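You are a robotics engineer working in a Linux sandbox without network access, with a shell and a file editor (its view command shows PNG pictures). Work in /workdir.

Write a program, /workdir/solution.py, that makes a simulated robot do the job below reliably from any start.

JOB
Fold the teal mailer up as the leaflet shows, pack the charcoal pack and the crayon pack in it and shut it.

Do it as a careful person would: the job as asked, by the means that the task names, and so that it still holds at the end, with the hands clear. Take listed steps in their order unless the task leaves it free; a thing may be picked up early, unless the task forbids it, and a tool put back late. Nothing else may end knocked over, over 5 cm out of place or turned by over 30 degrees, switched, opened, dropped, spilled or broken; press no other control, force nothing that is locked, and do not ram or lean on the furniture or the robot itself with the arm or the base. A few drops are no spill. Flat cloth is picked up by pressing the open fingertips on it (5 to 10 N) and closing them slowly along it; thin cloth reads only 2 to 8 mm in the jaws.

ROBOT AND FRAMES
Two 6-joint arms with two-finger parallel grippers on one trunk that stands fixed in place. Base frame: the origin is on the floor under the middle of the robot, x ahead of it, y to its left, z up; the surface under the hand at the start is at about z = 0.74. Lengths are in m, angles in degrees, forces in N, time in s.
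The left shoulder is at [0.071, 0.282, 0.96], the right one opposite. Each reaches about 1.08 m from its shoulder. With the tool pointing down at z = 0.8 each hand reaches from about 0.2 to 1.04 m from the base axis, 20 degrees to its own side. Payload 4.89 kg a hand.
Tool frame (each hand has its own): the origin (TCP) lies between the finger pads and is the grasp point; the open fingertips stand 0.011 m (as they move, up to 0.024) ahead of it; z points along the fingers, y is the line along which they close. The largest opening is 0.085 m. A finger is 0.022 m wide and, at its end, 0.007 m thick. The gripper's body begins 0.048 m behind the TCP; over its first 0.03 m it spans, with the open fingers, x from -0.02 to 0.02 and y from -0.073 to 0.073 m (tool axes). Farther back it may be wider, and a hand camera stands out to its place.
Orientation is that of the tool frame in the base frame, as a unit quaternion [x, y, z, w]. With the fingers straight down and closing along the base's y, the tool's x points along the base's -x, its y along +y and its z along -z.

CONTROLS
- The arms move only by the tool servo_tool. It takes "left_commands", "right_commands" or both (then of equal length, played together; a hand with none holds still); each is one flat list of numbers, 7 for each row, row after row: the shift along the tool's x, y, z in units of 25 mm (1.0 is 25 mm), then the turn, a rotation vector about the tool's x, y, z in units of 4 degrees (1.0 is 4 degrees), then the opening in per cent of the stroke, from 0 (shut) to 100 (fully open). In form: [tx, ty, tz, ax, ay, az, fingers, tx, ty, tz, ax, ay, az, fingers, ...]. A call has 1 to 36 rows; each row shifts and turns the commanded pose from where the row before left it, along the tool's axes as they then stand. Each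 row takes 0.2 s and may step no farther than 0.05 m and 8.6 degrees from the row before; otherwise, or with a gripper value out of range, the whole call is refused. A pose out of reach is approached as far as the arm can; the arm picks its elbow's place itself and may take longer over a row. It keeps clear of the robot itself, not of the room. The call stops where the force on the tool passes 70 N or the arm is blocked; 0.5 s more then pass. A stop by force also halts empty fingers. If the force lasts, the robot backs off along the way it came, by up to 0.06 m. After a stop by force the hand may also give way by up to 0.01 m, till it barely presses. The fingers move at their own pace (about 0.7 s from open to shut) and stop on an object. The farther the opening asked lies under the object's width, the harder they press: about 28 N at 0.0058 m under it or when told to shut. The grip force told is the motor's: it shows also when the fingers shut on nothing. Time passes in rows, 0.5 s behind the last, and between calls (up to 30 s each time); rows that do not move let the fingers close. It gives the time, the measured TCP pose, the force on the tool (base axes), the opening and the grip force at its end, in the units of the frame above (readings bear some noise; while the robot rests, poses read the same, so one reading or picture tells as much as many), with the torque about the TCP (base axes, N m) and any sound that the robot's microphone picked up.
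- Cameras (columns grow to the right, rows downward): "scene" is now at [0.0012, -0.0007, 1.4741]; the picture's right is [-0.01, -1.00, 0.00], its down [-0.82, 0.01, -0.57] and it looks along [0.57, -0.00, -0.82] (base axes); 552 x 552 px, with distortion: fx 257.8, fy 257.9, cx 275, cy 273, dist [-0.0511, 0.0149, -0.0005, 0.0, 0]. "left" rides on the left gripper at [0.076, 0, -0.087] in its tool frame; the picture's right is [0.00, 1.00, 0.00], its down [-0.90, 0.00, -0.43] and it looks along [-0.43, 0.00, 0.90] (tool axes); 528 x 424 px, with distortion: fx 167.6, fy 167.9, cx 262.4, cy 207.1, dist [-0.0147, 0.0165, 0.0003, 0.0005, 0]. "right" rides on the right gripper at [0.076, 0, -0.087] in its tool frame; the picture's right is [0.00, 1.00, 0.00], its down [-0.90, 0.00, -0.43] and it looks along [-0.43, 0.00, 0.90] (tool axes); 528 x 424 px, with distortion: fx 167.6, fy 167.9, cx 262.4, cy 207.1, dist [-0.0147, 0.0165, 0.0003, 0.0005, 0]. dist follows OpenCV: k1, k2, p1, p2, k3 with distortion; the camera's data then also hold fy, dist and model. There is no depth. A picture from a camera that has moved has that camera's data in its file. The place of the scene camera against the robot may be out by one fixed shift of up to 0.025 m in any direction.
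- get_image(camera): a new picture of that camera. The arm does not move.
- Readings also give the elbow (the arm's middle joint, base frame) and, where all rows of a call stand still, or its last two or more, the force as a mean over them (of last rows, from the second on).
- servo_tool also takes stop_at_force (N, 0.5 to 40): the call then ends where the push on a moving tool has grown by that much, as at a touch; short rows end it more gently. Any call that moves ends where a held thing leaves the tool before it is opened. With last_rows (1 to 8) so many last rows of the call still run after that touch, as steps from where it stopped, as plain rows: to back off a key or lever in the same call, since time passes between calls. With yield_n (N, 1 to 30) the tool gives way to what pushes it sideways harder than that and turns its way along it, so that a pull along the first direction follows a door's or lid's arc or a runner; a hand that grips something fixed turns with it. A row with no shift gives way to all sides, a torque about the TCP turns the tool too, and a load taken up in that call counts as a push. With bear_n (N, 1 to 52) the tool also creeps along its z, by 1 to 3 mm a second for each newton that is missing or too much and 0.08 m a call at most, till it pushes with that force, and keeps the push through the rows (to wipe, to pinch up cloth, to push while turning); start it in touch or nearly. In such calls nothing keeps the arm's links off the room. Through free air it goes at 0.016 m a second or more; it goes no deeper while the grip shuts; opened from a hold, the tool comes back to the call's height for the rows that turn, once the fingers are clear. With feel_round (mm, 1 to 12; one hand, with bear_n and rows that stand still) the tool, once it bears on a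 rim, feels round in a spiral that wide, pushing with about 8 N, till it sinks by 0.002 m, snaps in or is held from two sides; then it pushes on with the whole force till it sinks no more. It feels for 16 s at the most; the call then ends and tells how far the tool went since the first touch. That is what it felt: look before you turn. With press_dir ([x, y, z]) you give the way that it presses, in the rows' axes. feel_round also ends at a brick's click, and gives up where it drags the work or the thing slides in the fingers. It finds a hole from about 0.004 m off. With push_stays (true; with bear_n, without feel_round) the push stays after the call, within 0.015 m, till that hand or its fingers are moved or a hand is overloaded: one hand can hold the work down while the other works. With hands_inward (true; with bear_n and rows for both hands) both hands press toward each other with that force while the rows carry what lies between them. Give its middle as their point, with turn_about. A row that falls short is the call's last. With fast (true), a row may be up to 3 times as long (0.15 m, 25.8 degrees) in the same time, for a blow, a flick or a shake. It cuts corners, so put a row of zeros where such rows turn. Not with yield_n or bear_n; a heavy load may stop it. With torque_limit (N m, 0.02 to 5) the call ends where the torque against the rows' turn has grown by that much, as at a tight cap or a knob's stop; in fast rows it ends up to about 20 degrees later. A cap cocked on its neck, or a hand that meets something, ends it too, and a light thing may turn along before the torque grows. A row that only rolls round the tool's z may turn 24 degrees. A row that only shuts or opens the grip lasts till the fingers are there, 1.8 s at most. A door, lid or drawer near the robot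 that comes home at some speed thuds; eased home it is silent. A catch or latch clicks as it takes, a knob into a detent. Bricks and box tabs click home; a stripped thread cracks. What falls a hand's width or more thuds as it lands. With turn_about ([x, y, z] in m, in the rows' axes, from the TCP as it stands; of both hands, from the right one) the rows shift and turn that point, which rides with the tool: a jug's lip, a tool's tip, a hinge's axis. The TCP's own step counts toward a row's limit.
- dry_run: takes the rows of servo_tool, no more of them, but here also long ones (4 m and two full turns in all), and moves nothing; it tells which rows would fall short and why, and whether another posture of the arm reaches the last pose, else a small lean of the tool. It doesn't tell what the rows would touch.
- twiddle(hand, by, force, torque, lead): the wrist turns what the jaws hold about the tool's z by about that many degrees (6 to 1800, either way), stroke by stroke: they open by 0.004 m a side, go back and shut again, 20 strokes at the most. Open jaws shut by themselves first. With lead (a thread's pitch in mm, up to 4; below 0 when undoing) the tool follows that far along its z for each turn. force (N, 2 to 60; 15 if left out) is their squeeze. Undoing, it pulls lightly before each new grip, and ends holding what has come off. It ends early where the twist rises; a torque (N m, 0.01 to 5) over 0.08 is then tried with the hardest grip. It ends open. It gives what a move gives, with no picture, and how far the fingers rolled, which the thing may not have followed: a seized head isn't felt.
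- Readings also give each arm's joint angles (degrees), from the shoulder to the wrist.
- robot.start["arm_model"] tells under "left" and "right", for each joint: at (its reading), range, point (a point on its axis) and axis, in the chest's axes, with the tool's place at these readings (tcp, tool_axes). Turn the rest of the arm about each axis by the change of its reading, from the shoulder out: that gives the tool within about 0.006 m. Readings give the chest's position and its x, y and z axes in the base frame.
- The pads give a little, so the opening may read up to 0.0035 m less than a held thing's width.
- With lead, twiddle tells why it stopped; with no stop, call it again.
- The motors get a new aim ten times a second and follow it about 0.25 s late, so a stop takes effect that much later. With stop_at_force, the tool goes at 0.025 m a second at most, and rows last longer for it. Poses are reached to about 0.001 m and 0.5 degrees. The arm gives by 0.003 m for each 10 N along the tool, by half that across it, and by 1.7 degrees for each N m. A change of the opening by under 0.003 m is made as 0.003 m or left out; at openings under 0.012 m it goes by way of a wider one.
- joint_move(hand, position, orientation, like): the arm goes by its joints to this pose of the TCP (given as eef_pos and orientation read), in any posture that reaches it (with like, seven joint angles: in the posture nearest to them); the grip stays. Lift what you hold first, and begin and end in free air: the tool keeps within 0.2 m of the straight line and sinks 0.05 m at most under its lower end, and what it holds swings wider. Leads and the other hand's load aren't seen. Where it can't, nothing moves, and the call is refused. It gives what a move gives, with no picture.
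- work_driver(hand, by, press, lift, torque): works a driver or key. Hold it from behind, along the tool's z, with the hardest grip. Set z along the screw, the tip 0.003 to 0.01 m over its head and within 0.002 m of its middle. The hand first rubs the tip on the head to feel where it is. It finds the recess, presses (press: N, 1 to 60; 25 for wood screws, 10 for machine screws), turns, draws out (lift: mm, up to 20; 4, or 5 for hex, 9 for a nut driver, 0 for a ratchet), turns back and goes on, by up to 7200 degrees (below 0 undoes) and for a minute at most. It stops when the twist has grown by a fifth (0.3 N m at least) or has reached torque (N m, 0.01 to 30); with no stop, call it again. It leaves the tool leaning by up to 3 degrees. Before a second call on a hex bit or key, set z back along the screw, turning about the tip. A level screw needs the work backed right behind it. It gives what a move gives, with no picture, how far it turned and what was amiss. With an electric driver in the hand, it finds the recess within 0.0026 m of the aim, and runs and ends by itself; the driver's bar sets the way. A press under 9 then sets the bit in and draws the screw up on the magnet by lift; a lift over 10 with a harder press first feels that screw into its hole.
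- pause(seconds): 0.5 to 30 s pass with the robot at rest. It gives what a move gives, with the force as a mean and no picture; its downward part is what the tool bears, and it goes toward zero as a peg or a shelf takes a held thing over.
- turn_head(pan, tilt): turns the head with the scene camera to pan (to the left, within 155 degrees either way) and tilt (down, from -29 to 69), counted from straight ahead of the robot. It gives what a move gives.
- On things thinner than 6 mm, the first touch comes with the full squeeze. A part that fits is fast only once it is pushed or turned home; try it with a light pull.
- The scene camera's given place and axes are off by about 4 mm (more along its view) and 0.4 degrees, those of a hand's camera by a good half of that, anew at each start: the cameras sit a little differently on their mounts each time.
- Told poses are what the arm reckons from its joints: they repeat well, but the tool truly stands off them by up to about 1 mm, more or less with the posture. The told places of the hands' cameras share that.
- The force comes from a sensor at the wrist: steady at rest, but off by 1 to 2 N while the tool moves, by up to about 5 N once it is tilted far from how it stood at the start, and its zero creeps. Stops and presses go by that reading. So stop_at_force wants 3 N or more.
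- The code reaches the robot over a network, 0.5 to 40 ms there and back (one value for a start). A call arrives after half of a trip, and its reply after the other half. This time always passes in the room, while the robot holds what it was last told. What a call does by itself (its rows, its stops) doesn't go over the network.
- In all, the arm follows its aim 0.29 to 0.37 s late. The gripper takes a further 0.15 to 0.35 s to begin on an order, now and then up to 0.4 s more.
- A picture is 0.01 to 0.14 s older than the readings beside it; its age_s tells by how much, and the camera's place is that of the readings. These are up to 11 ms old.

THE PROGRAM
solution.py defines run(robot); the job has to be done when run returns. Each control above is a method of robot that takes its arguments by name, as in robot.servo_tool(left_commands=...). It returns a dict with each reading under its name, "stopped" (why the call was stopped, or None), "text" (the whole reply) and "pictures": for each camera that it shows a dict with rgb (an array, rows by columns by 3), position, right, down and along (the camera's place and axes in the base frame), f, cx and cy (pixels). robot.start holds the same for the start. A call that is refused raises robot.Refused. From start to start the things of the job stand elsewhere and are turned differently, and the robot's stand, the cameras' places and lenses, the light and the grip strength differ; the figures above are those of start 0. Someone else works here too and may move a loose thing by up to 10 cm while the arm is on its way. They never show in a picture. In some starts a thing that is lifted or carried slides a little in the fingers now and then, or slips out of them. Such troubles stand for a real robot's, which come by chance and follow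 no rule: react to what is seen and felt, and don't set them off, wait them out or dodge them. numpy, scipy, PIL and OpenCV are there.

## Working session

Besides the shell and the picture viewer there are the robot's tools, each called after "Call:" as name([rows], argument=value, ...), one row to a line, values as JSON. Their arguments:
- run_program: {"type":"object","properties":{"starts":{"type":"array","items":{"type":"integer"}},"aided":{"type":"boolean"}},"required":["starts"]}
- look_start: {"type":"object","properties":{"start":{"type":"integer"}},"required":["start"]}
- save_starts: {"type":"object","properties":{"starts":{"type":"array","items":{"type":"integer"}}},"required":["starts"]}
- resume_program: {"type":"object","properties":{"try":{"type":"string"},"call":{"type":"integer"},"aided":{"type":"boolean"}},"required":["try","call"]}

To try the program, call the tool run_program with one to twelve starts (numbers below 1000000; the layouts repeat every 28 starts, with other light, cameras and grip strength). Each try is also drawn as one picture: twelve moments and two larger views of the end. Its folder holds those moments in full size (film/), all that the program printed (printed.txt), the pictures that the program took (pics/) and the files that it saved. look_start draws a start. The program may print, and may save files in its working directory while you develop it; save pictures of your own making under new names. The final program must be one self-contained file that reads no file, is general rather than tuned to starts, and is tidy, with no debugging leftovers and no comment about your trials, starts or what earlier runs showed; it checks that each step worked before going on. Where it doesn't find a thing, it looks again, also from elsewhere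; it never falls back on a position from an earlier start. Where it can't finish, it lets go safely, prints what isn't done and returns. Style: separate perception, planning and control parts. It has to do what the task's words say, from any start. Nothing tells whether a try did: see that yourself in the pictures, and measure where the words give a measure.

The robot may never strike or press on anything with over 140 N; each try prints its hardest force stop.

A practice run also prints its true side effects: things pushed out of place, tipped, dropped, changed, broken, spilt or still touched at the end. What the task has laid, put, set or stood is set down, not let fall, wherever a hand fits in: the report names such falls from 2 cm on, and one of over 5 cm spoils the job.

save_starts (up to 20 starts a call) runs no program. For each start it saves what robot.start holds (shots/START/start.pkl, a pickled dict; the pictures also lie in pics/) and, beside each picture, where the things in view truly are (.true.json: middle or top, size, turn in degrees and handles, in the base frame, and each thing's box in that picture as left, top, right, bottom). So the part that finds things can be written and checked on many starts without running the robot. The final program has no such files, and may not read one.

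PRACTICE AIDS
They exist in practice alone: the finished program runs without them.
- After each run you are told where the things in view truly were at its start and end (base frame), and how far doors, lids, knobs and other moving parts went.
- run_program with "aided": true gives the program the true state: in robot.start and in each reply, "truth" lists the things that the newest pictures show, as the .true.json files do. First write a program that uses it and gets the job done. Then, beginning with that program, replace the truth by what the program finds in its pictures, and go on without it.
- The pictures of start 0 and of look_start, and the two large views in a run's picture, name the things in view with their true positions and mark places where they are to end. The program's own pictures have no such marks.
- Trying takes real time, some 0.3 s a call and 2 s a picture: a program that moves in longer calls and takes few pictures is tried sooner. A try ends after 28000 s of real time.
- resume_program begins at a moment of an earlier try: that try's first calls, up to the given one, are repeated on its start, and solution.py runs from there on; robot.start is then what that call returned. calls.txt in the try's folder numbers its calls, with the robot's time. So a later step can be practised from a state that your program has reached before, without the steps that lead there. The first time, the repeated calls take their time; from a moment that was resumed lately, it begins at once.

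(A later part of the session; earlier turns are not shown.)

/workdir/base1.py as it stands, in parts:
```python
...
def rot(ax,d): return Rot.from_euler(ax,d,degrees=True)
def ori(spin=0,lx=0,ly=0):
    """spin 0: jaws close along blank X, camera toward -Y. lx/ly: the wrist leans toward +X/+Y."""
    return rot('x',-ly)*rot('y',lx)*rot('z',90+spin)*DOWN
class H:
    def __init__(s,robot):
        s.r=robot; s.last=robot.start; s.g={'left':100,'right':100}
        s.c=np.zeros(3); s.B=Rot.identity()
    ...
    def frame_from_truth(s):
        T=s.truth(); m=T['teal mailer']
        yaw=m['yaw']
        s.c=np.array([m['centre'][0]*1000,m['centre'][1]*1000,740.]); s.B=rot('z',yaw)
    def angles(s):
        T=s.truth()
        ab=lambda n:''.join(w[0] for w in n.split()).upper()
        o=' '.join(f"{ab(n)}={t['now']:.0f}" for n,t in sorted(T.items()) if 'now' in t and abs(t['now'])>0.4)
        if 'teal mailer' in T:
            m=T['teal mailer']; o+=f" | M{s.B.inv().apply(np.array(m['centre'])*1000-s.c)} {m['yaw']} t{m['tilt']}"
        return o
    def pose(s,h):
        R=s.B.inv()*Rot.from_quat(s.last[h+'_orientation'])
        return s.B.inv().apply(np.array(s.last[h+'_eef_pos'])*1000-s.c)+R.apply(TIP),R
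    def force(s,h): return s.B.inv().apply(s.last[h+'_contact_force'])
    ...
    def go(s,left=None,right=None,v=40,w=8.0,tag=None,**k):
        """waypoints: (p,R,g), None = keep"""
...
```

Call:
run_program(starts=[0], aided=true)

```text
start 0: the program ran to its end; ended at 47 s after 21 calls; force stops 0; side effects: home box is still touched; picture: runs/010_start0/film.png
truly, at the start (base frame, m): teal mailer middle [0.58, -0.016, 0.741], turned -84.0 degrees; charcoal pack middle [0.652, 0.329, 0.748], turned 64.0 degrees; teal mailer inside top [0.584, -0.016, 0.743], turned -84.0 degrees; crayon pack middle [0.484, -0.329, 0.748], turned 147.0 degrees; teal mailer right inner wall middle [0.602, -0.219, 0.741], turned to 0.0 degrees (shut 90.0, open 0.0); teal mailer right wall top middle [0.598, -0.185, 0.741], turned to 0.0 degrees (shut 90.0, open 0.0); teal mailer right front ear middle [0.51, -0.148, 0.741], turned to -0.0 degrees (shut 90.0, open 0.0); teal mailer right outer wall middle [0.595, -0.15, 0.741], turned to -0.0 degrees (shut 90.0, open 0.0); teal mailer left inner wall middle [0.559, 0.187, 0.741], turned to 0.0 degrees (shut 90.0, open 0.0); teal mailer left lid wing middle [0.737, 0.116, 0.741], turned to 0.0 degrees (shut 90.0, open 0.0); teal mailer left back ear middle [0.651, 0.116, 0.741], turned to 0.0 degrees (shut 90.0, open 0.0); teal mailer left wall top middle [0.563, 0.153, 0.741], turned to 0.0 degrees (shut 90.0, open 0.0); teal mailer right back ear middle [0.677, -0.13, 0.741], turned to 0.0 degrees (shut 90.0, open 0.0); teal mailer left outer wall middle [0.566, 0.118, 0.741], turned to -0.0 degrees (shut 90.0, open 0.0); teal mailer front wall middle [0.496, -0.025, 0.741], turned to 0.0 degrees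 (shut 90.0, open 0.0); teal mailer right lid wing middle [0.761, -0.113, 0.741], turned to 0.0 degrees (shut 90.0, open 0.0)
truly, at the end (base frame, m): teal mailer middle [0.582, -0.016, 0.741], turned -84.0 degrees; charcoal pack middle [0.652, 0.329, 0.748], turned 64.0 degrees; teal mailer inside top [0.586, -0.016, 0.743], turned -84.0 degrees; crayon pack middle [0.484, -0.329, 0.748], turned 147.0 degrees; teal mailer back wall middle [0.667, -0.007, 0.741], turned to 0.0 degrees (shut 90.0, open 0.0); teal mailer left outer wall middle [0.567, 0.118, 0.742], turned to 0.1 degrees (shut 90.0, open 0.0); teal mailer left back ear middle [0.652, 0.116, 0.742], turned to 0.0 degrees (shut 90.0, open 0.0); teal mailer right front ear middle [0.512, -0.149, 0.742], turned to -0.0 degrees (shut 90.0, open 0.0); teal mailer front wall middle [0.497, -0.026, 0.742], turned to 0.0 degrees (shut 90.0, open 0.0); teal mailer left wall top middle [0.564, 0.152, 0.742], turned to -0.0 degrees (shut 90.0, open 0.0); teal mailer left front ear middle [0.485, 0.097, 0.742], turned to 0.0 degrees (shut 90.0, open 0.0); teal mailer lid middle [0.751, 0.002, 0.742], turned to -0.0 degrees (shut 90.0, open 0.0); teal mailer left lid wing middle [0.738, 0.117, 0.741], turned to 0.0 degrees (shut 90.0, open 0.0); teal mailer left inner wall middle [0.56, 0.186, 0.742], turned to -0.0 degrees (shut 90.0, open 0.0); teal mailer right back ear middle [0.679, -0.13, 0.742], turned to 0.0 degrees (shut 90.0, open 0.0); teal mailer right outer wall middle [0.597, -0.151, 0.742], turned to 0.0 degrees (shut 90.0, open 0.0)
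truly, parts that move: teal mailer right inner wall turns from 90 (shut) to 0 (open) degrees: 0 at the start, 0 to 0 on the way, -0 at the end; teal mailer right wall top turns from 90 (shut) to 0 (open) degrees: 0 at the start, 0 to 0 on the way, -0 at the end; teal mailer right front ear turns from 90 (shut) to 0 (open) degrees: -0 at the start, -0 to -0 on the way, -0 at the end; teal mailer right outer wall turns from 90 (shut) to 0 (open) degrees: -0 at the start, -0 to -0 on the way, 0 at the end; teal mailer left inner wall turns from 90 (shut) to 0 (open) degrees: 0 at the start, 0 to 0 on the way, -0 at the end; teal mailer left lid wing turns from 90 (shut) to 0 (open) degrees: 0 at the start, 0 to 0 on the way, 0 at the end; teal mailer left back ear turns from 90 (shut) to 0 (open) degrees: 0 at the start, 0 to 0 on the way, 0 at the end; teal mailer left wall top turns from 90 (shut) to 0 (open) degrees: 0 at the start, 0 to 0 on the way, -0 at the end
bear L [-30.1  30.    3.9] [-3.5 -6.8 31.1] R [  70.  -131.9    6.1] [ 0.1 -0.1  0. ]  | M[0.1 1.  1. ] -84.0 t0 
bear [  70.  -125.9    1.5] [ 0.9 -7.3  3.3]  | M[0.1 1.  1. ] -84.0 t0 7.0 
12 [  70.1 -122.1   14.4] [ 0.3  0.3 -0.4]  | M[0.2 2.  1. ] -84.0 t0 8.9 
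30 [  70.2 -105.    32.7] [0.  0.1 0.1]  | M[0.2 2.  1. ] -84.0 t0 10.8 
still [  70.1 -104.9   32.7] [-0.1  0.1 -0.1]  | M[0.2 2.  1. ] -84.0 t0 12.1 
released [  69.8 -134.8   32.7] [-0.3 -0.1  0.3]  | M[0.2 2.  1. ] -84.0 t0 13.0 
later [  69.8 -134.9   32.7] [-0.2  0.4  0.4]  | M[0.2 2.  1. ] -84.0 t0 17.4 
lean [  69.6 -134.3   11.5] [ 1.2 -1.   2.6]  | M[0.2 2.  1. ] -84.0 t0 20.2 
25 [  70.3 -110.5   17.6] [ 0.6 -2.   2.5]  | M[0.2 2.  1. ] -84.0 t0 22.3 
40 [  69.9 -102.3   28.4] [ 1.5 -1.6  2.2]  | M[0.2 2.  1. ] -84.0 t0 24.0 
50 [ 70.5 -96.6  36.1] [ 1.1 -1.3  2.3]  | M[0.2 2.  1. ] -84.0 t0 25.5 
60 [ 70.4 -88.2  41.1] [ 0.9 -1.9  2.4]  | M[0.2 2.  1. ] -84.0 t0 27.0 
70 [ 69.6 -79.4  45. ] [ 1.2 -1.6  2.6]  | M[0.2 2.  1. ] -84.0 t0 28.4 
80 [ 69.5 -70.9  48.2] [ 1.2 -1.6  2.4]  | M[0.2 2.  1. ] -84.0 t0 29.9 
90 [ 70.5 -60.1  48.2] [ 1.2 -1.8  2.4]  | M[0.2 2.  1. ] -84.0 t0 31.6 
released [  70.3 -130.    56.3] [ 1.2 -1.4  2.3]  | M[0.2 2.  1. ] -84.0 t0 32.7 
later [  70.3 -130.1   56.1] [ 1.1 -1.6  2.4]  | M[0.2 2.  1. ] -84.0 t0 36.2 
later [  70.3 -130.1   56.1] [ 1.2 -1.4  2.3]  | M[0.2 2.  1. ] -84.0 t0 46.7 
90.50244617462158
```

```bash
cd /workdir; cat base1.py > solution.py; cat >> solution.py <<'EOF'
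def run(robot):
    a=H(robot); a.frame_from_truth(); t0=time.time()
    RL=ori(90,-20,20); RR=ori(0,0); X=30
    def sh(tag): print(tag,a.pose('right')[0],a.force('right'),a.angles(),round(a.last['clock'],1),(a.last['stopped'] or '')[:60])
    RL=ori(0,-25,10)
    a.go(left=([0,10,11],RL,0),right=([X,-131,6],RR,0))
    a.go(left=[(None,)]*3,bear_n=50,push_stays=True,press_dir=list(RL.inv().apply([0,0,-1])),tag='bear')
    a.go(right=[([X,-131,1.0],),([X,-127,1.0],)],v=3)
    pd=list(RR.inv().apply([0,1,0])); F=14
    a.go(right=[(None,)]*3,bear_n=F,press_dir=pd); sh('bear')
    p=a.pose('right')[0]
    arc=lambda d:(p+[0,63*(1-np.cos(np.radians(d))),63*np.sin(np.radians(d))],)
    def rel(d0,d1,step):
        q=a.pose('right')[0]
        return [(q+arc(d)[0]-arc(d0)[0],) for d in np.arange(d0+step,d1+0.01,step)]
    D=[0,3,6,9,12,16,20,25,30]
    for d0,d1 in zip(D,D[1:]):
        a.go(right=rel(d0,d1,(d1-d0)/3),bear_n=F if d1<15 else 8,press_dir=pd); sh(d1)
    a.go(right=([X,-135,a.pose('right')[0][2]],)); sh('released')
    a.last=robot.pause(seconds=2); sh('later')
    print(time.time()-t0)
EOF
```

```text
(no output)
```

Call:
run_program(starts=[0], aided=true)

```text
start 0: the program ran to its end; ended at 22 s after 14 calls; force stops 0; side effects: home box is still touched; picture: runs/011_start0/film.png
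truly, at the start (base frame, m): teal mailer middle [0.58, -0.016, 0.741], turned -84.0 degrees; charcoal pack middle [0.652, 0.329, 0.748], turned 64.0 degrees; teal mailer inside top [0.584, -0.016, 0.743], turned -84.0 degrees; crayon pack middle [0.484, -0.329, 0.748], turned 147.0 degrees; teal mailer right inner wall middle [0.602, -0.219, 0.741], turned to 0.0 degrees (shut 90.0, open 0.0); teal mailer right wall top middle [0.598, -0.185, 0.741], turned to 0.0 degrees (shut 90.0, open 0.0); teal mailer right front ear middle [0.51, -0.148, 0.741], turned to -0.0 degrees (shut 90.0, open 0.0); teal mailer right outer wall middle [0.595, -0.15, 0.741], turned to -0.0 degrees (shut 90.0, open 0.0); teal mailer left inner wall middle [0.559, 0.187, 0.741], turned to 0.0 degrees (shut 90.0, open 0.0); teal mailer left lid wing middle [0.737, 0.116, 0.741], turned to 0.0 degrees (shut 90.0, open 0.0); teal mailer left back ear middle [0.651, 0.116, 0.741], turned to 0.0 degrees (shut 90.0, open 0.0); teal mailer left wall top middle [0.563, 0.153, 0.741], turned to 0.0 degrees (shut 90.0, open 0.0); teal mailer right back ear middle [0.677, -0.13, 0.741], turned to 0.0 degrees (shut 90.0, open 0.0); teal mailer left outer wall middle [0.566, 0.118, 0.741], turned to -0.0 degrees (shut 90.0, open 0.0); teal mailer front wall middle [0.496, -0.025, 0.741], turned to 0.0 degrees (shut 90.0, open 0.0); teal mailer right lid wing middle [0.761, -0.113, 0.741], turned to 0.0 degrees (shut 90.0, open 0.0)
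truly, at the end (base frame, m): teal mailer middle [0.584, -0.016, 0.741], turned -84.0 degrees; charcoal pack middle [0.652, 0.329, 0.748], turned 64.0 degrees; teal mailer inside top [0.588, -0.016, 0.743], turned -84.0 degrees; crayon pack middle [0.484, -0.329, 0.748], turned 147.0 degrees; teal mailer back wall middle [0.67, -0.007, 0.741], turned to 0.0 degrees (shut 90.0, open 0.0); teal mailer front wall middle [0.5, -0.026, 0.741], turned to 0.0 degrees (shut 90.0, open 0.0); teal mailer right front ear middle [0.514, -0.149, 0.742], turned to 0.0 degrees (shut 90.0, open 0.0); teal mailer left outer wall middle [0.57, 0.118, 0.741], turned to 0.0 degrees (shut 90.0, open 0.0); teal mailer left back ear middle [0.655, 0.116, 0.742], turned to 0.0 degrees (shut 90.0, open 0.0); teal mailer right outer wall middle [0.599, -0.151, 0.741], turned to 0.0 degrees (shut 90.0, open 0.0); teal mailer left front ear middle [0.487, 0.097, 0.742], turned to 0.0 degrees (shut 90.0, open 0.0); teal mailer right back ear middle [0.681, -0.13, 0.741], turned to 0.0 degrees (shut 90.0, open 0.0); teal mailer lid middle [0.753, 0.002, 0.742], turned to -0.0 degrees (shut 90.0, open 0.0); teal mailer left wall top middle [0.566, 0.152, 0.742], turned to -0.0 degrees (shut 90.0, open 0.0); teal mailer right wall top middle [0.603, -0.185, 0.742], turned to -0.0 degrees (shut 90.0, open 0.0); teal mailer left lid wing middle [0.741, 0.117, 0.742], turned to -0.0 degrees (shut 90.0, open 0.0)
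truly, parts that move: teal mailer right inner wall turns from 90 (shut) to 0 (open) degrees: 0 at the start, 0 to 0 on the way, 0 at the end; teal mailer right wall top turns from 90 (shut) to 0 (open) degrees: 0 at the start, 0 to 0 on the way, -0 at the end; teal mailer right front ear turns from 90 (shut) to 0 (open) degrees: -0 at the start, -0 to -0 on the way, 0 at the end; teal mailer right outer wall turns from 90 (shut) to 0 (open) degrees: -0 at the start, -0 to -0 on the way, 0 at the end; teal mailer left inner wall turns from 90 (shut) to 0 (open) degrees: 0 at the start, 0 to 0 on the way, 0 at the end; teal mailer left lid wing turns from 90 (shut) to 0 (open) degrees: 0 at the start, 0 to 0 on the way, -0 at the end; teal mailer left back ear turns from 90 (shut) to 0 (open) degrees: 0 at the start, 0 to 0 on the way, 0 at the end; teal mailer left wall top turns from 90 (shut) to 0 (open) degrees: 0 at the start, 0 to 0 on the way, -0 at the end
bear L [-0.1  9.3  5.7] [-5.9 -8.6 30.6] R [  30.4 -131.2    6.1] [-0.1  0.   0.1]  | M[0.1 1.  1. ] -84.0 t0 
bear [  30.  -125.1    1. ] [  1.4 -10.7   3.5]  | M[0.2 2.  1. ] -84.0 t0 8.0 
3 [  30.4 -124.2    2.3] [  1.8 -10.9  -0.5] FW=1 | M[0.3 3.  1. ] -84.0 t0 9.2 
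6 [  30.6 -123.3    5. ] [  1.6 -11.9  -0.9] FW=4 | M[0.4 4.  1. ] -84.0 t0 10.5 
9 [  30.6 -122.9    8.4] [  4.2 -12.6  -1.4] FW=7 | M[0.4 4.  1. ] -84.0 t0 11.8 
12 [  30.4 -121.8   11.9] [  4.1 -12.4  -1.6] FW=10 | M[0.4 4.  1. ] -84.0 t0 13.1 
16 [  29.5 -116.9   18.3] [-0.3  0.   0. ]  | M[0.4 4.  1. ] -84.0 t0 14.4 
20 [  29.5 -109.6   21.9] [-0.  -0.2 -0.1]  | M[0.4 4.  1. ] -84.0 t0 15.7 
25 [ 29.6 -99.9  27.6] [ 0.3 -0.3  0.3]  | M[0.4 4.  1. ] -84.0 t0 17.0 
30 [ 29.4 -90.5  32.4] [0.  0.3 0.3]  | M[0.4 4.  1. ] -84.0 t0 18.3 
released [  30.  -135.6   32.2] [-0.   0.5  0.1]  | M[0.4 4.  1. ] -84.0 t0 19.4 
later [  29.9 -135.8   32.2] [-0.3  0.1  0.1]  | M[0.4 4.  1. ] -84.0 t0 21.9 
44.68864035606384
```

```bash
cd /workdir; cat base1.py > solution.py; cat >> solution.py <<'EOF'
def run(robot):
    a=H(robot); a.frame_from_truth(); t0=time.time()
    X=60
    def sh(tag): print(tag,a.pose('right')[0],a.force('right'),a.angles(),round(a.last['clock'],1),(a.last['stopped'] or '')[:60])
    RL=ori(0,-25,10); RR=ori(90,0,-4)
    off=RR.apply([0,0,13.0])+rot('x',4).apply([0,42.5,0])
    a.go(left=([-40,10,11],RL,0),right=(np.array([X,-121,10])+off,RR,100))
    a.go(left=[(None,)]*3,bear_n=50,push_stays=True,press_dir=list(RL.inv().apply([0,0,-1])),tag='bear')
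    a.go(right=(np.array([X,-121,-5])+off,),v=2,stop_at_force=3); sh('touch')
    print(a.pose('right')[0]-off)
    pd=list(RR.inv().apply([0,1,0])); F=10
    a.go(right=[(None,)]*3,bear_n=F,press_dir=pd); sh('bear')
    print(a.pose('right')[0]-off)
    p=a.pose('right')[0]
    arc=lambda d:(p+[0,63*(1-np.cos(np.radians(d))),63*np.sin(np.radians(d))],)
    def rel(d0,d1,step):
        q=a.pose('right')[0]
        return [(q+arc(d)[0]-arc(d0)[0],) for d in np.arange(d0+step,d1+0.01,step)]
    D=[0,3,6,9,12,16,20,25,30,36]
    for d0,d1 in zip(D,D[1:]):
        a.go(right=rel(d0,d1,(d1-d0)/3),bear_n=F,press_dir=pd); sh(d1)
    a.go(right=(a.pose('right')[0]+[0,-20,5],)); sh('released')
    a.last=robot.pause(seconds=2); sh('later')
    print(time.time()-t0)
EOF
```

```text
(no output)
```

Call:
run_program(starts=[0], aided=true)

```text
start 0: the program ran to its end; ended at 23 s after 15 calls; force stops 0; side effects: home box is still touched; picture: runs/012_start0/film.png
truly, at the start (base frame, m): teal mailer middle [0.58, -0.016, 0.741], turned -84.0 degrees; charcoal pack middle [0.652, 0.329, 0.748], turned 64.0 degrees; teal mailer inside top [0.584, -0.016, 0.743], turned -84.0 degrees; crayon pack middle [0.484, -0.329, 0.748], turned 147.0 degrees; teal mailer right inner wall middle [0.602, -0.219, 0.741], turned to 0.0 degrees (shut 90.0, open 0.0); teal mailer right wall top middle [0.598, -0.185, 0.741], turned to 0.0 degrees (shut 90.0, open 0.0); teal mailer right front ear middle [0.51, -0.148, 0.741], turned to -0.0 degrees (shut 90.0, open 0.0); teal mailer right outer wall middle [0.595, -0.15, 0.741], turned to -0.0 degrees (shut 90.0, open 0.0); teal mailer left inner wall middle [0.559, 0.187, 0.741], turned to 0.0 degrees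 (shut 90.0, open 0.0); teal mailer left lid wing middle [0.737, 0.116, 0.741], turned to 0.0 degrees (shut 90.0, open 0.0); teal mailer left back ear middle [0.651, 0.116, 0.741], turned to 0.0 degrees (shut 90.0, open 0.0); teal mailer left wall top middle [0.563, 0.153, 0.741], turned to 0.0 degrees (shut 90.0, open 0.0); teal mailer right back ear middle [0.677, -0.13, 0.741], turned to 0.0 degrees (shut 90.0, open 0.0); teal mailer left outer wall middle [0.566, 0.118, 0.741], turned to -0.0 degrees (shut 90.0, open 0.0); teal mailer front wall middle [0.496, -0.025, 0.741], turned to 0.0 degrees (shut 90.0, open 0.0); teal mailer right lid wing middle [0.761, -0.113, 0.741], turned to 0.0 degrees (shut 90.0, open 0.0)
truly, at the end (base frame, m): teal mailer middle [0.584, -0.016, 0.741], turned -83.0 degrees; charcoal pack middle [0.652, 0.329, 0.748], turned 64.0 degrees; teal mailer inside top [0.588, -0.016, 0.743], turned -83.0 degrees; crayon pack middle [0.484, -0.329, 0.748], turned 147.0 degrees; teal mailer left outer wall middle [0.568, 0.118, 0.741], turned to 0.1 degrees (shut 90.0, open 0.0); teal mailer back wall middle [0.669, -0.006, 0.741], turned to 0.0 degrees (shut 90.0, open 0.0); teal mailer front wall middle [0.499, -0.026, 0.742], turned to 0.0 degrees (shut 90.0, open 0.0); teal mailer right front ear middle [0.515, -0.149, 0.742], turned to -0.0 degrees (shut 90.0, open 0.0); teal mailer right outer wall middle [0.6, -0.15, 0.741], turned to 0.0 degrees (shut 90.0, open 0.0); teal mailer left back ear middle [0.653, 0.117, 0.741], turned to 0.0 degrees (shut 90.0, open 0.0); teal mailer left wall top middle [0.564, 0.152, 0.742], turned to -0.0 degrees (shut 90.0, open 0.0); teal mailer left front ear middle [0.486, 0.097, 0.742], turned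 to 0.0 degrees (shut 90.0, open 0.0); teal mailer right wall top middle [0.604, -0.185, 0.742], turned to -0.0 degrees (shut 90.0, open 0.0); teal mailer right back ear middle [0.682, -0.129, 0.742], turned to 0.0 degrees (shut 90.0, open 0.0); teal mailer left inner wall middle [0.56, 0.186, 0.742], turned to -0.0 degrees (shut 90.0, open 0.0); teal mailer right inner wall middle [0.608, -0.219, 0.742], turned to -0.0 degrees (shut 90.0, open 0.0)
truly, parts that move: teal mailer right inner wall turns from 90 (shut) to 0 (open) degrees: 0 at the start, 0 to 0 on the way, -0 at the end; teal mailer right wall top turns from 90 (shut) to 0 (open) degrees: 0 at the start, 0 to 0 on the way, -0 at the end; teal mailer right front ear turns from 90 (shut) to 0 (open) degrees: -0 at the start, -0 to -0 on the way, -0 at the end; teal mailer right outer wall turns from 90 (shut) to 0 (open) degrees: -0 at the start, -0 to -0 on the way, 0 at the end; teal mailer left inner wall turns from 90 (shut) to 0 (open) degrees: 0 at the start, 0 to 0 on the way, -0 at the end; teal mailer left lid wing turns from 90 (shut) to 0 (open) degrees: 0 at the start, 0 to 0 on the way, 0 at the end; teal mailer left back ear turns from 90 (shut) to 0 (open) degrees: 0 at the start, 0 to 0 on the way, 0 at the end; teal mailer left wall top turns from 90 (shut) to 0 (open) degrees: 0 at the start, 0 to 0 on the way, -0 at the end
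bear L [-40.1   9.2   5.7] [-4.5 -8.8 30.7] R [ 59.7 -78.2   0.3] [ 0.3 -0.2  0.4]  | M[0.1 1.  1. ] -84.0 t0 
touch [ 59.5 -78.5  -9.1] [ 0.1 -0.9  1.6]  | M[0.1 1.  1. ] -84.0 t0 6.6 stopped in row 7 (right hand): the force on the tool changed
[  59.5 -121.8    0.9]
bear [ 60.  -72.1  -8.9] [-0.1 -2.3  1.5]  | M[0.1 1.  1. ] -84.0 t0 7.9 
[  60.  -115.4    1.1]
3 [ 60.7 -70.6  -6.5] [ 2.6 -5.7 -0.4] FW=2 | M[0.2 2.  1. ] -84.0 t0 9.2 
6 [ 61.2 -69.1  -3.2] [ 2.4 -6.9 -1.1] FW=5 | M[0.3 3.  1. ] -84.0 t0 10.5 
9 [ 60.7 -68.1  -0.2] [ 2.3 -6.6 -1.6] FW=8 | M[0.3 3.  1. ] -83.0 t0 11.8 
12 [ 59.2 -63.7   4.4] [-0.2 -0.2  0.2]  | M[0.4 4.  1. ] -83.0 t0 13.1 
16 [ 59.3 -54.8   8.3] [ 0.1 -0.3  0.7]  | M[0.4 4.  1. ] -83.0 t0 14.4 
20 [ 59.4 -45.3  13. ] [ 0.1 -0.1  0.5]  | M[0.4 4.  1. ] -83.0 t0 15.7 
25 [ 59.5 -34.7  17.9] [-0.1 -0.3  0. ]  | M[0.4 4.  1. ] -83.0 t0 16.9 
30 [ 59.4 -23.6  23. ] [-0.1  0.   0.4]  | M[0.4 4.  1. ] -83.0 t0 18.2 
36 [ 59.6 -11.3  28.3] [0.1 0.1 0.3]  | M[0.4 4.  1. ] -83.0 t0 19.5 
released [ 59.7 -31.   33.1] [-0.1  0.1  0.3]  | M[0.4 4.  1. ] -83.0 t0 20.4 
later [ 59.6 -31.6  33.6] [-0.2  0.3  0.3]  | M[0.4 4.  1. ] -83.0 t0 22.9 
40.31491947174072
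```

```bash
cd /workdir; cat base1.py > solution.py; cat >> solution.py <<'EOF'
def run(robot):
    a=H(robot); a.frame_from_truth(); t0=time.time()
    def sh(tag): print(tag,a.pose('right')[0],a.force('right'),a.angles(),round(a.last['clock'],1),(a.last['stopped'] or '')[:60])
    a.go(right=([0,60,-3],ori(),100))
    a.go(right=[(None,)]*3,bear_n=10); sh('bear')
    z=a.pose('right')[0][2]
    a.go(right=([0,10,z],),v=6,bear_n=10); sh('drag')
    a.go(right=([0,-42,z],ori(-6)),v=6,w=1,bear_n=10); sh('drag')
    a.go(right=([0,-42,60],)); sh('up')
    a.frame_from_truth(); X=60
    RL=ori(0,-20,5); RR=ori(0,0,-45)
    a.go(left=([-40,10,11],RL,0),right=[([X,-150,60],RR,0),([X,-135,-15],)])
    a.go(left=[(None,)]*3,bear_n=20,push_stays=True,press_dir=list(RL.inv().apply([0,0,-1])),tag='bear')
    a.go(right=([X,-110,-8],),v=10);  a.go(right=[(None,)]*3); sh('under')
    def tip(d,r=55):
        d=np.radians(d); return ([X,-54-r*np.cos(d)-1.5*np.sin(d)-7.8,1.5+r*np.sin(d)-1.5*np.cos(d)-7.8],)
    for d in (5,10,15,20,30):
        a.go(right=[tip(d)]*3,v=5); sh(d)
    a.go(right=[tip(0)]*3,v=5); sh('rel')
    a.go(right=[tip(d) for d in (20,40,60,60,60)],v=10); sh(60)
    a.go(right=[tip(d) for d in (40,20,10,10)],v=10); sh('rel')
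    a.go(right=[tip(d) for d in (20,40,60,75,90,90,90)],v=10); sh(90)
    a.go(right=[tip(d) for d in (75,60,40,20,20)],v=10); sh('rel')
    a.last=robot.pause(seconds=5); sh('later')
    print(time.time()-t0)
EOF
```

```text
(no output)
```

Call:
run_program(starts=[0], aided=true)

```text
start 0: the program ran to its end; ended at 42 s after 20 calls; force stops 0; side effects: home box is still touched; picture: runs/013_start0/film.png
truly, at the start (base frame, m): teal mailer middle [0.58, -0.016, 0.741], turned -84.0 degrees; charcoal pack middle [0.652, 0.329, 0.748], turned 64.0 degrees; teal mailer inside top [0.584, -0.016, 0.743], turned -84.0 degrees; crayon pack middle [0.484, -0.329, 0.748], turned 147.0 degrees; teal mailer right inner wall middle [0.602, -0.219, 0.741], turned to 0.0 degrees (shut 90.0, open 0.0); teal mailer right wall top middle [0.598, -0.185, 0.741], turned to 0.0 degrees (shut 90.0, open 0.0); teal mailer right front ear middle [0.51, -0.148, 0.741], turned to -0.0 degrees (shut 90.0, open 0.0); teal mailer right outer wall middle [0.595, -0.15, 0.741], turned to -0.0 degrees (shut 90.0, open 0.0); teal mailer left inner wall middle [0.559, 0.187, 0.741], turned to 0.0 degrees (shut 90.0, open 0.0); teal mailer left lid wing middle [0.737, 0.116, 0.741], turned to 0.0 degrees (shut 90.0, open 0.0); teal mailer left back ear middle [0.651, 0.116, 0.741], turned to 0.0 degrees (shut 90.0, open 0.0); teal mailer left wall top middle [0.563, 0.153, 0.741], turned to 0.0 degrees (shut 90.0, open 0.0); teal mailer right back ear middle [0.677, -0.13, 0.741], turned to 0.0 degrees (shut 90.0, open 0.0); teal mailer left outer wall middle [0.566, 0.118, 0.741], turned to -0.0 degrees (shut 90.0, open 0.0); teal mailer front wall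 middle [0.496, -0.025, 0.741], turned to 0.0 degrees (shut 90.0, open 0.0); teal mailer right lid wing middle [0.761, -0.113, 0.741], turned to 0.0 degrees (shut 90.0, open 0.0)
truly, at the end (base frame, m): teal mailer middle [0.501, -0.022, 0.741], turned -84.0 degrees; charcoal pack middle [0.652, 0.329, 0.748], turned 64.0 degrees; teal mailer inside top [0.505, -0.022, 0.743], turned -84.0 degrees; crayon pack middle [0.484, -0.329, 0.748], turned 147.0 degrees; teal mailer front wall middle [0.422, -0.03, 0.761], turned to 38.1 degrees (shut 90.0, open 0.0); teal mailer left outer wall middle [0.487, 0.112, 0.742], turned to 0.0 degrees (shut 90.0, open 0.0); teal mailer back wall middle [0.586, -0.014, 0.742], turned to 0.1 degrees (shut 90.0, open 0.0); teal mailer right front ear middle [0.435, -0.153, 0.76], turned to 0.0 degrees (shut 90.0, open 0.0); teal mailer left back ear middle [0.572, 0.109, 0.742], turned to 0.0 degrees (shut 90.0, open 0.0); teal mailer left front ear middle [0.411, 0.094, 0.76], turned to 0.0 degrees (shut 90.0, open 0.0); teal mailer left wall top middle [0.484, 0.147, 0.742], turned to -0.0 degrees (shut 90.0, open 0.0); teal mailer left inner wall middle [0.481, 0.181, 0.742], turned to -0.0 degrees (shut 90.0, open 0.0); teal mailer right outer wall middle [0.514, -0.156, 0.742], turned to 0.1 degrees (shut 90.0, open 0.0); teal mailer lid middle [0.669, -0.005, 0.742], turned to -0.1 degrees (shut 90.0, open 0.0); teal mailer left lid wing middle [0.658, 0.109, 0.742], turned to 0.3 degrees (shut 90.0, open 0.0); teal mailer right back ear middle [0.596, -0.137, 0.742], turned to 0.0 degrees (shut 90.0, open 0.0)
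truly, parts that move: teal mailer right inner wall turns from 90 (shut) to 0 (open) degrees: 0 at the start, 0 to 0 on the way, 0 at the end; teal mailer right wall top turns from 90 (shut) to 0 (open) degrees: 0 at the start, 0 to 0 on the way, -0 at the end; teal mailer right front ear turns from 90 (shut) to 0 (open) degrees: -0 at the start, -0 to -0 on the way, 0 at the end; teal mailer right outer wall turns from 90 (shut) to 0 (open) degrees: -0 at the start, -0 to 0.2 on the way, 0.1 at the end; teal mailer left inner wall turns from 90 (shut) to 0 (open) degrees: 0 at the start, 0 to 0 on the way, -0 at the end; teal mailer left lid wing turns from 90 (shut) to 0 (open) degrees: 0 at the start, 0 to 0.3 on the way, 0.3 at the end; teal mailer left back ear turns from 90 (shut) to 0 (open) degrees: 0 at the start, 0 to 0 on the way, 0 at the end; teal mailer left wall top turns from 90 (shut) to 0 (open) degrees: 0 at the start, 0 to 0 on the way, -0 at the end
bear [ 0.1 60.6 -9.6] [ 0.9 -2.8 10.7]  | M[0.1 1.  1. ] -84.0 t0 4.1 
drag [ -1.   11.5 -10.9] [-0.3  2.6  8.6]  | M[ -1.4 -42.1   2. ] -84.0 t0 6.6 
drag [  0.5 -41.7 -12.1] [0.5 4.  9.7] LOW=0 | M[ -4.9 -85.    1. ] -88.0 t0 9.1 
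up [  0.2 -43.8  54.2] [ 0.1 -0.2 -0.2]  | M[ -5.  -85.9   2. ] -88.0 t0 10.2 stopped in row 2 (right hand): the held thing left the tool;
bear L [-40.1  10.2   4.6] [-3.3 -7.1 23.4] R [  60.3 -135.7  -12.6] [ 1.4 -1.3  2.4]  | M[0. 0. 1.] -88.0 t0 
under [  60.7 -111.5   -8.2] [ 2.7 -4.9  2.3] FW=6 | M[1.1 4.  1. ] -86.0 t0 17.6 
5 [  59.5 -115.2   -2.9] [ 1.9 -3.4 -0.3] FW=8 | M[1.1 4.  1. ] -86.0 t0 19.1 
10 [  59.5 -116.4    1.4] [ 1.  -2.9 -1.2] FW=10 | M[1.1 4.  1. ] -86.0 t0 20.4 
15 [  60.5 -115.2    6.2] [ 2.2 -3.3 -1.9] FW=14 | M[1.1 4.  2. ] -86.0 t0 21.8 
20 [  60.2 -114.5   11. ] [ 1.9 -4.5 -2. ] BW=1 FW=17 | M[1.1 4.  2. ] -86.0 t1 23.3 
30 [  59.5 -110.2   20.9] [ 3.  -4.6 -1.3] FW=27 | M[1.1 4.  2. ] -86.0 t0 24.8 
rel [  60.6 -116.    -7.3] [ 0.9 -1.1  2.3] FW=10 | M[1.2 5.  1. ] -86.0 t0 27.1 
60 [ 59.8 -91.3  40.2] [ 0.9 -4.2  2.2] FW=52 | M[2.2 5.9 2. ] -85.0 t0 29.4 
rel [  60.5 -115.6    2.2] [ 1.2 -1.2  2.3] FW=23 | M[2.2 5.9 1. ] -85.0 t0 31.3 
90 [ 59.  -64.5  50.2] [ 0.4 -5.6  3.3] FW=79 | M[2.2 6.9 1. ] -84.0 t0 34.2 
rel [  60.3 -112.8   10. ] [ 1.4 -1.1  2. ] FW=38 | M[2.2 6.9 1. ] -84.0 t0 36.7 
later [  60.3 -112.7   10. ] [ 1.4 -1.2  2.3] FW=38 | M[2.2 6.9 1. ] -84.0 t0 42.2 
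74.56370568275452
```

```bash
cd /workdir; python3 - <<'EOF'
s=open('base1.py').read()
s=s.replace("s.g={'left':100,'right':100}","s.g={h:min(100,round(robot.start[h+'_width']/0.00085)) for h in ('left','right')}")
open('base1.py','w').write(s)
EOF
cat base1.py > solution.py; cat >> solution.py <<'EOF'
def run(robot):
    a=H(robot); a.frame_from_truth(); t0=time.time()
    def sh(tag): print(tag,a.pose('right')[0],a.force('right'),a.angles(),round(a.last['clock'],1),(a.last['stopped'] or '')[:60])
    RL=ori(0,-20,5); X=60
    a.go(left=[(a.pose('left')[0]+[0,0,10],),([-30,40,11],RL,0)])
    a.go(left=[(None,)]*3,bear_n=30,push_stays=True,press_dir=list(RL.inv().apply([0,0,-1])),tag='bear')
    def tip(d,r=45):
        # the finger's leading lower edge lies on the wall's outer face
        lean=np.interp(d,[60,130],[-45,0]); R=ori(0,0,lean); d=np.radians(d)
        e=np.array([X,-54-r*np.cos(d)-1.5*np.sin(d),1.5+r*np.sin(d)-1.5*np.cos(d)])
        return (e+R.apply([11,0,0]),R)
    a.go(right=[tip(d) for d in (30,50,70,90,105,120,120,120)],v=10); sh(120)
    a.go(right=[tip(d) for d in (105,90,70,50,50)],v=10); sh('rel')
    a.go(right=[tip(d) for d in (70,90,105,120,120,120)],v=10); sh(120)
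    a.go(right=[tip(d) for d in (105,90,70,50,50)],v=10); sh('rel')
    a.go(right=[tip(d) for d in (70,90,105,120,130,140,140,140)],v=10); sh(140)
    for d in (150,160,170):
        a.go(right=[tip(d)]*3,v=5,stop_at_force=12); sh(d)
    a.go(right=[tip(d) for d in (160,140,120,105,90,70,50,50)],v=10); sh('rel')
    a.last=robot.pause(seconds=5); sh('later')
    print(time.time()-t0)
EOF
```

```text
(no output)
```

Call:
resume_program(try="013_start0", call=20, aided=true)

```text
start 0: the program ran to its end; ended at 72 s after 12 calls; force stops 0; side effects: home box is still touched; picture: runs/014_start0/film.png
truly, at the start (base frame, m): teal mailer middle [0.58, -0.016, 0.741], turned -84.0 degrees; charcoal pack middle [0.652, 0.329, 0.748], turned 64.0 degrees; teal mailer inside top [0.584, -0.016, 0.743], turned -84.0 degrees; crayon pack middle [0.484, -0.329, 0.748], turned 147.0 degrees; teal mailer right inner wall middle [0.602, -0.219, 0.741], turned to 0.0 degrees (shut 90.0, open 0.0); teal mailer right wall top middle [0.598, -0.185, 0.741], turned to 0.0 degrees (shut 90.0, open 0.0); teal mailer right front ear middle [0.51, -0.148, 0.741], turned to -0.0 degrees (shut 90.0, open 0.0); teal mailer right outer wall middle [0.595, -0.15, 0.741], turned to -0.0 degrees (shut 90.0, open 0.0); teal mailer left inner wall middle [0.559, 0.187, 0.741], turned to 0.0 degrees (shut 90.0, open 0.0); teal mailer left lid wing middle [0.737, 0.116, 0.741], turned to 0.0 degrees (shut 90.0, open 0.0); teal mailer left back ear middle [0.651, 0.116, 0.741], turned to 0.0 degrees (shut 90.0, open 0.0); teal mailer left wall top middle [0.563, 0.153, 0.741], turned to 0.0 degrees (shut 90.0, open 0.0); teal mailer right back ear middle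 [0.677, -0.13, 0.741], turned to 0.0 degrees (shut 90.0, open 0.0); teal mailer left outer wall middle [0.566, 0.118, 0.741], turned to -0.0 degrees (shut 90.0, open 0.0); teal mailer front wall middle [0.496, -0.025, 0.741], turned to 0.0 degrees (shut 90.0, open 0.0); teal mailer right lid wing middle [0.761, -0.113, 0.741], turned to 0.0 degrees (shut 90.0, open 0.0)
truly, at the end (base frame, m): teal mailer middle [0.526, -0.029, 0.741], turned -83.0 degrees; charcoal pack middle [0.652, 0.329, 0.748], turned 64.0 degrees; teal mailer inside top [0.53, -0.029, 0.743], turned -83.0 degrees; crayon pack middle [0.484, -0.329, 0.748], turned 147.0 degrees; teal mailer front wall middle [0.464, -0.037, 0.771], turned to 73.2 degrees (shut 90.0, open 0.0); teal mailer back wall middle [0.611, -0.019, 0.742], turned to 0.1 degrees (shut 90.0, open 0.0); teal mailer left outer wall middle [0.51, 0.105, 0.741], turned to 0.0 degrees (shut 90.0, open 0.0); teal mailer right front ear middle [0.479, -0.16, 0.77], turned to -1.3 degrees (shut 90.0, open 0.0); teal mailer left back ear middle [0.595, 0.104, 0.742], turned to 0.1 degrees (shut 90.0, open 0.0); teal mailer left front ear middle [0.448, 0.086, 0.77], turned to -1.3 degrees (shut 90.0, open 0.0); teal mailer left wall top middle [0.505, 0.139, 0.742], turned to -0.0 degrees (shut 90.0, open 0.0); teal mailer left inner wall middle [0.501, 0.173, 0.742], turned to 0.0 degrees (shut 90.0, open 0.0); teal mailer lid middle [0.695, -0.008, 0.742], turned to -0.1 degrees (shut 90.0, open 0.0); teal mailer right outer wall middle [0.543, -0.163, 0.742], turned to 0.1 degrees (shut 90.0, open 0.0); teal mailer left lid wing middle [0.681, 0.106, 0.742], turned to 0.3 degrees (shut 90.0, open 0.0); teal mailer right wall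 top middle [0.547, -0.198, 0.742], turned to -0.1 degrees (shut 90.0, open 0.0)
truly, parts that move: teal mailer right inner wall turns from 90 (shut) to 0 (open) degrees: 0 at the start, 0 to 0 on the way, 0 at the end; teal mailer right wall top turns from 90 (shut) to 0 (open) degrees: 0 at the start, -0.1 to 0 on the way, -0.1 at the end; teal mailer right front ear turns from 90 (shut) to 0 (open) degrees: -0 at the start, -1.6 to -0 on the way, -1.3 at the end; teal mailer right outer wall turns from 90 (shut) to 0 (open) degrees: -0 at the start, -0 to 0.2 on the way, 0.1 at the end; teal mailer left inner wall turns from 90 (shut) to 0 (open) degrees: 0 at the start, 0 to 0 on the way, 0 at the end; teal mailer left lid wing turns from 90 (shut) to 0 (open) degrees: 0 at the start, 0 to 0.3 on the way, 0.3 at the end; teal mailer left back ear turns from 90 (shut) to 0 (open) degrees: 0 at the start, 0 to 0.1 on the way, 0.1 at the end; teal mailer left wall top turns from 90 (shut) to 0 (open) degrees: 0 at the start, 0 to 0 on the way, -0 at the end
bear L [-31.2  36.7   4.8] [-4.8 -9.7 30. ] R [  49.6 -123.6   10.3] [ 1.1 -1.5  2.3] FW=38 | M[ 9.3 21.1  1. ] -84.0 t0 
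120 [ 60.2 -45.8  40.7] [ 1.1 -5.1  1.5] FW=84 | M[ 9.6 24.1  1. ] -83.0 t0 48.3 
rel [ 60.  -89.3  25.8] [ 0.9 -1.2  2.3] FW=42 | M[ 9.6 24.1  1. ] -83.0 t0 50.8 
120 [ 60.2 -45.2  40.9] [-0.9 -4.4  1.3] FW=84 | M[ 9.6 24.1  1. ] -83.0 t0 53.5 
rel [ 60.6 -90.4  26.3] [ 0.7 -1.1  2.7] FW=44 | M[ 9.6 24.1  1. ] -83.0 t0 56.0 
140 [ 59.8 -33.5  33.5] [ 0.7 -5.4  3.8] FW=103 | M[ 9.6 24.1  1. ] -83.0 t0 59.1 
150 [ 60.3 -25.6  26.6] [-0.5 -4.4  6. ] FW=121 | M[ 9.6 24.1  1. ] -83.0 t0 60.8 
160 [ 60.1 -22.6  19.9] [ 0.3 -3.8 11.7] FW=135 LFE=-2 RFE=-2 | M[ 9.6 24.1  1. ] -83.0 t0 62.2 
170 [ 60.  -23.6  20. ] [-0.4 -4.3  3.3] FW=134 LFE=-1 RFE=-1 | M[ 9.6 24.1  1. ] -83.0 t0 63.4 stopped in row 3 (right hand): the force on the tool changed
rel [ 59.7 -90.3  25.4] [ 0.8 -1.5  2.8] FW=73 LFE=-1 RFE=-1 | M[ 9.6 24.1  1. ] -83.0 t0 66.9 
later [ 59.7 -90.3  25.4] [ 1.  -1.2  2.6] FW=73 LFE=-1 RFE=-1 | M[ 9.6 24.1  1. ] -83.0 t0 72.4 
65.26779627799988
```

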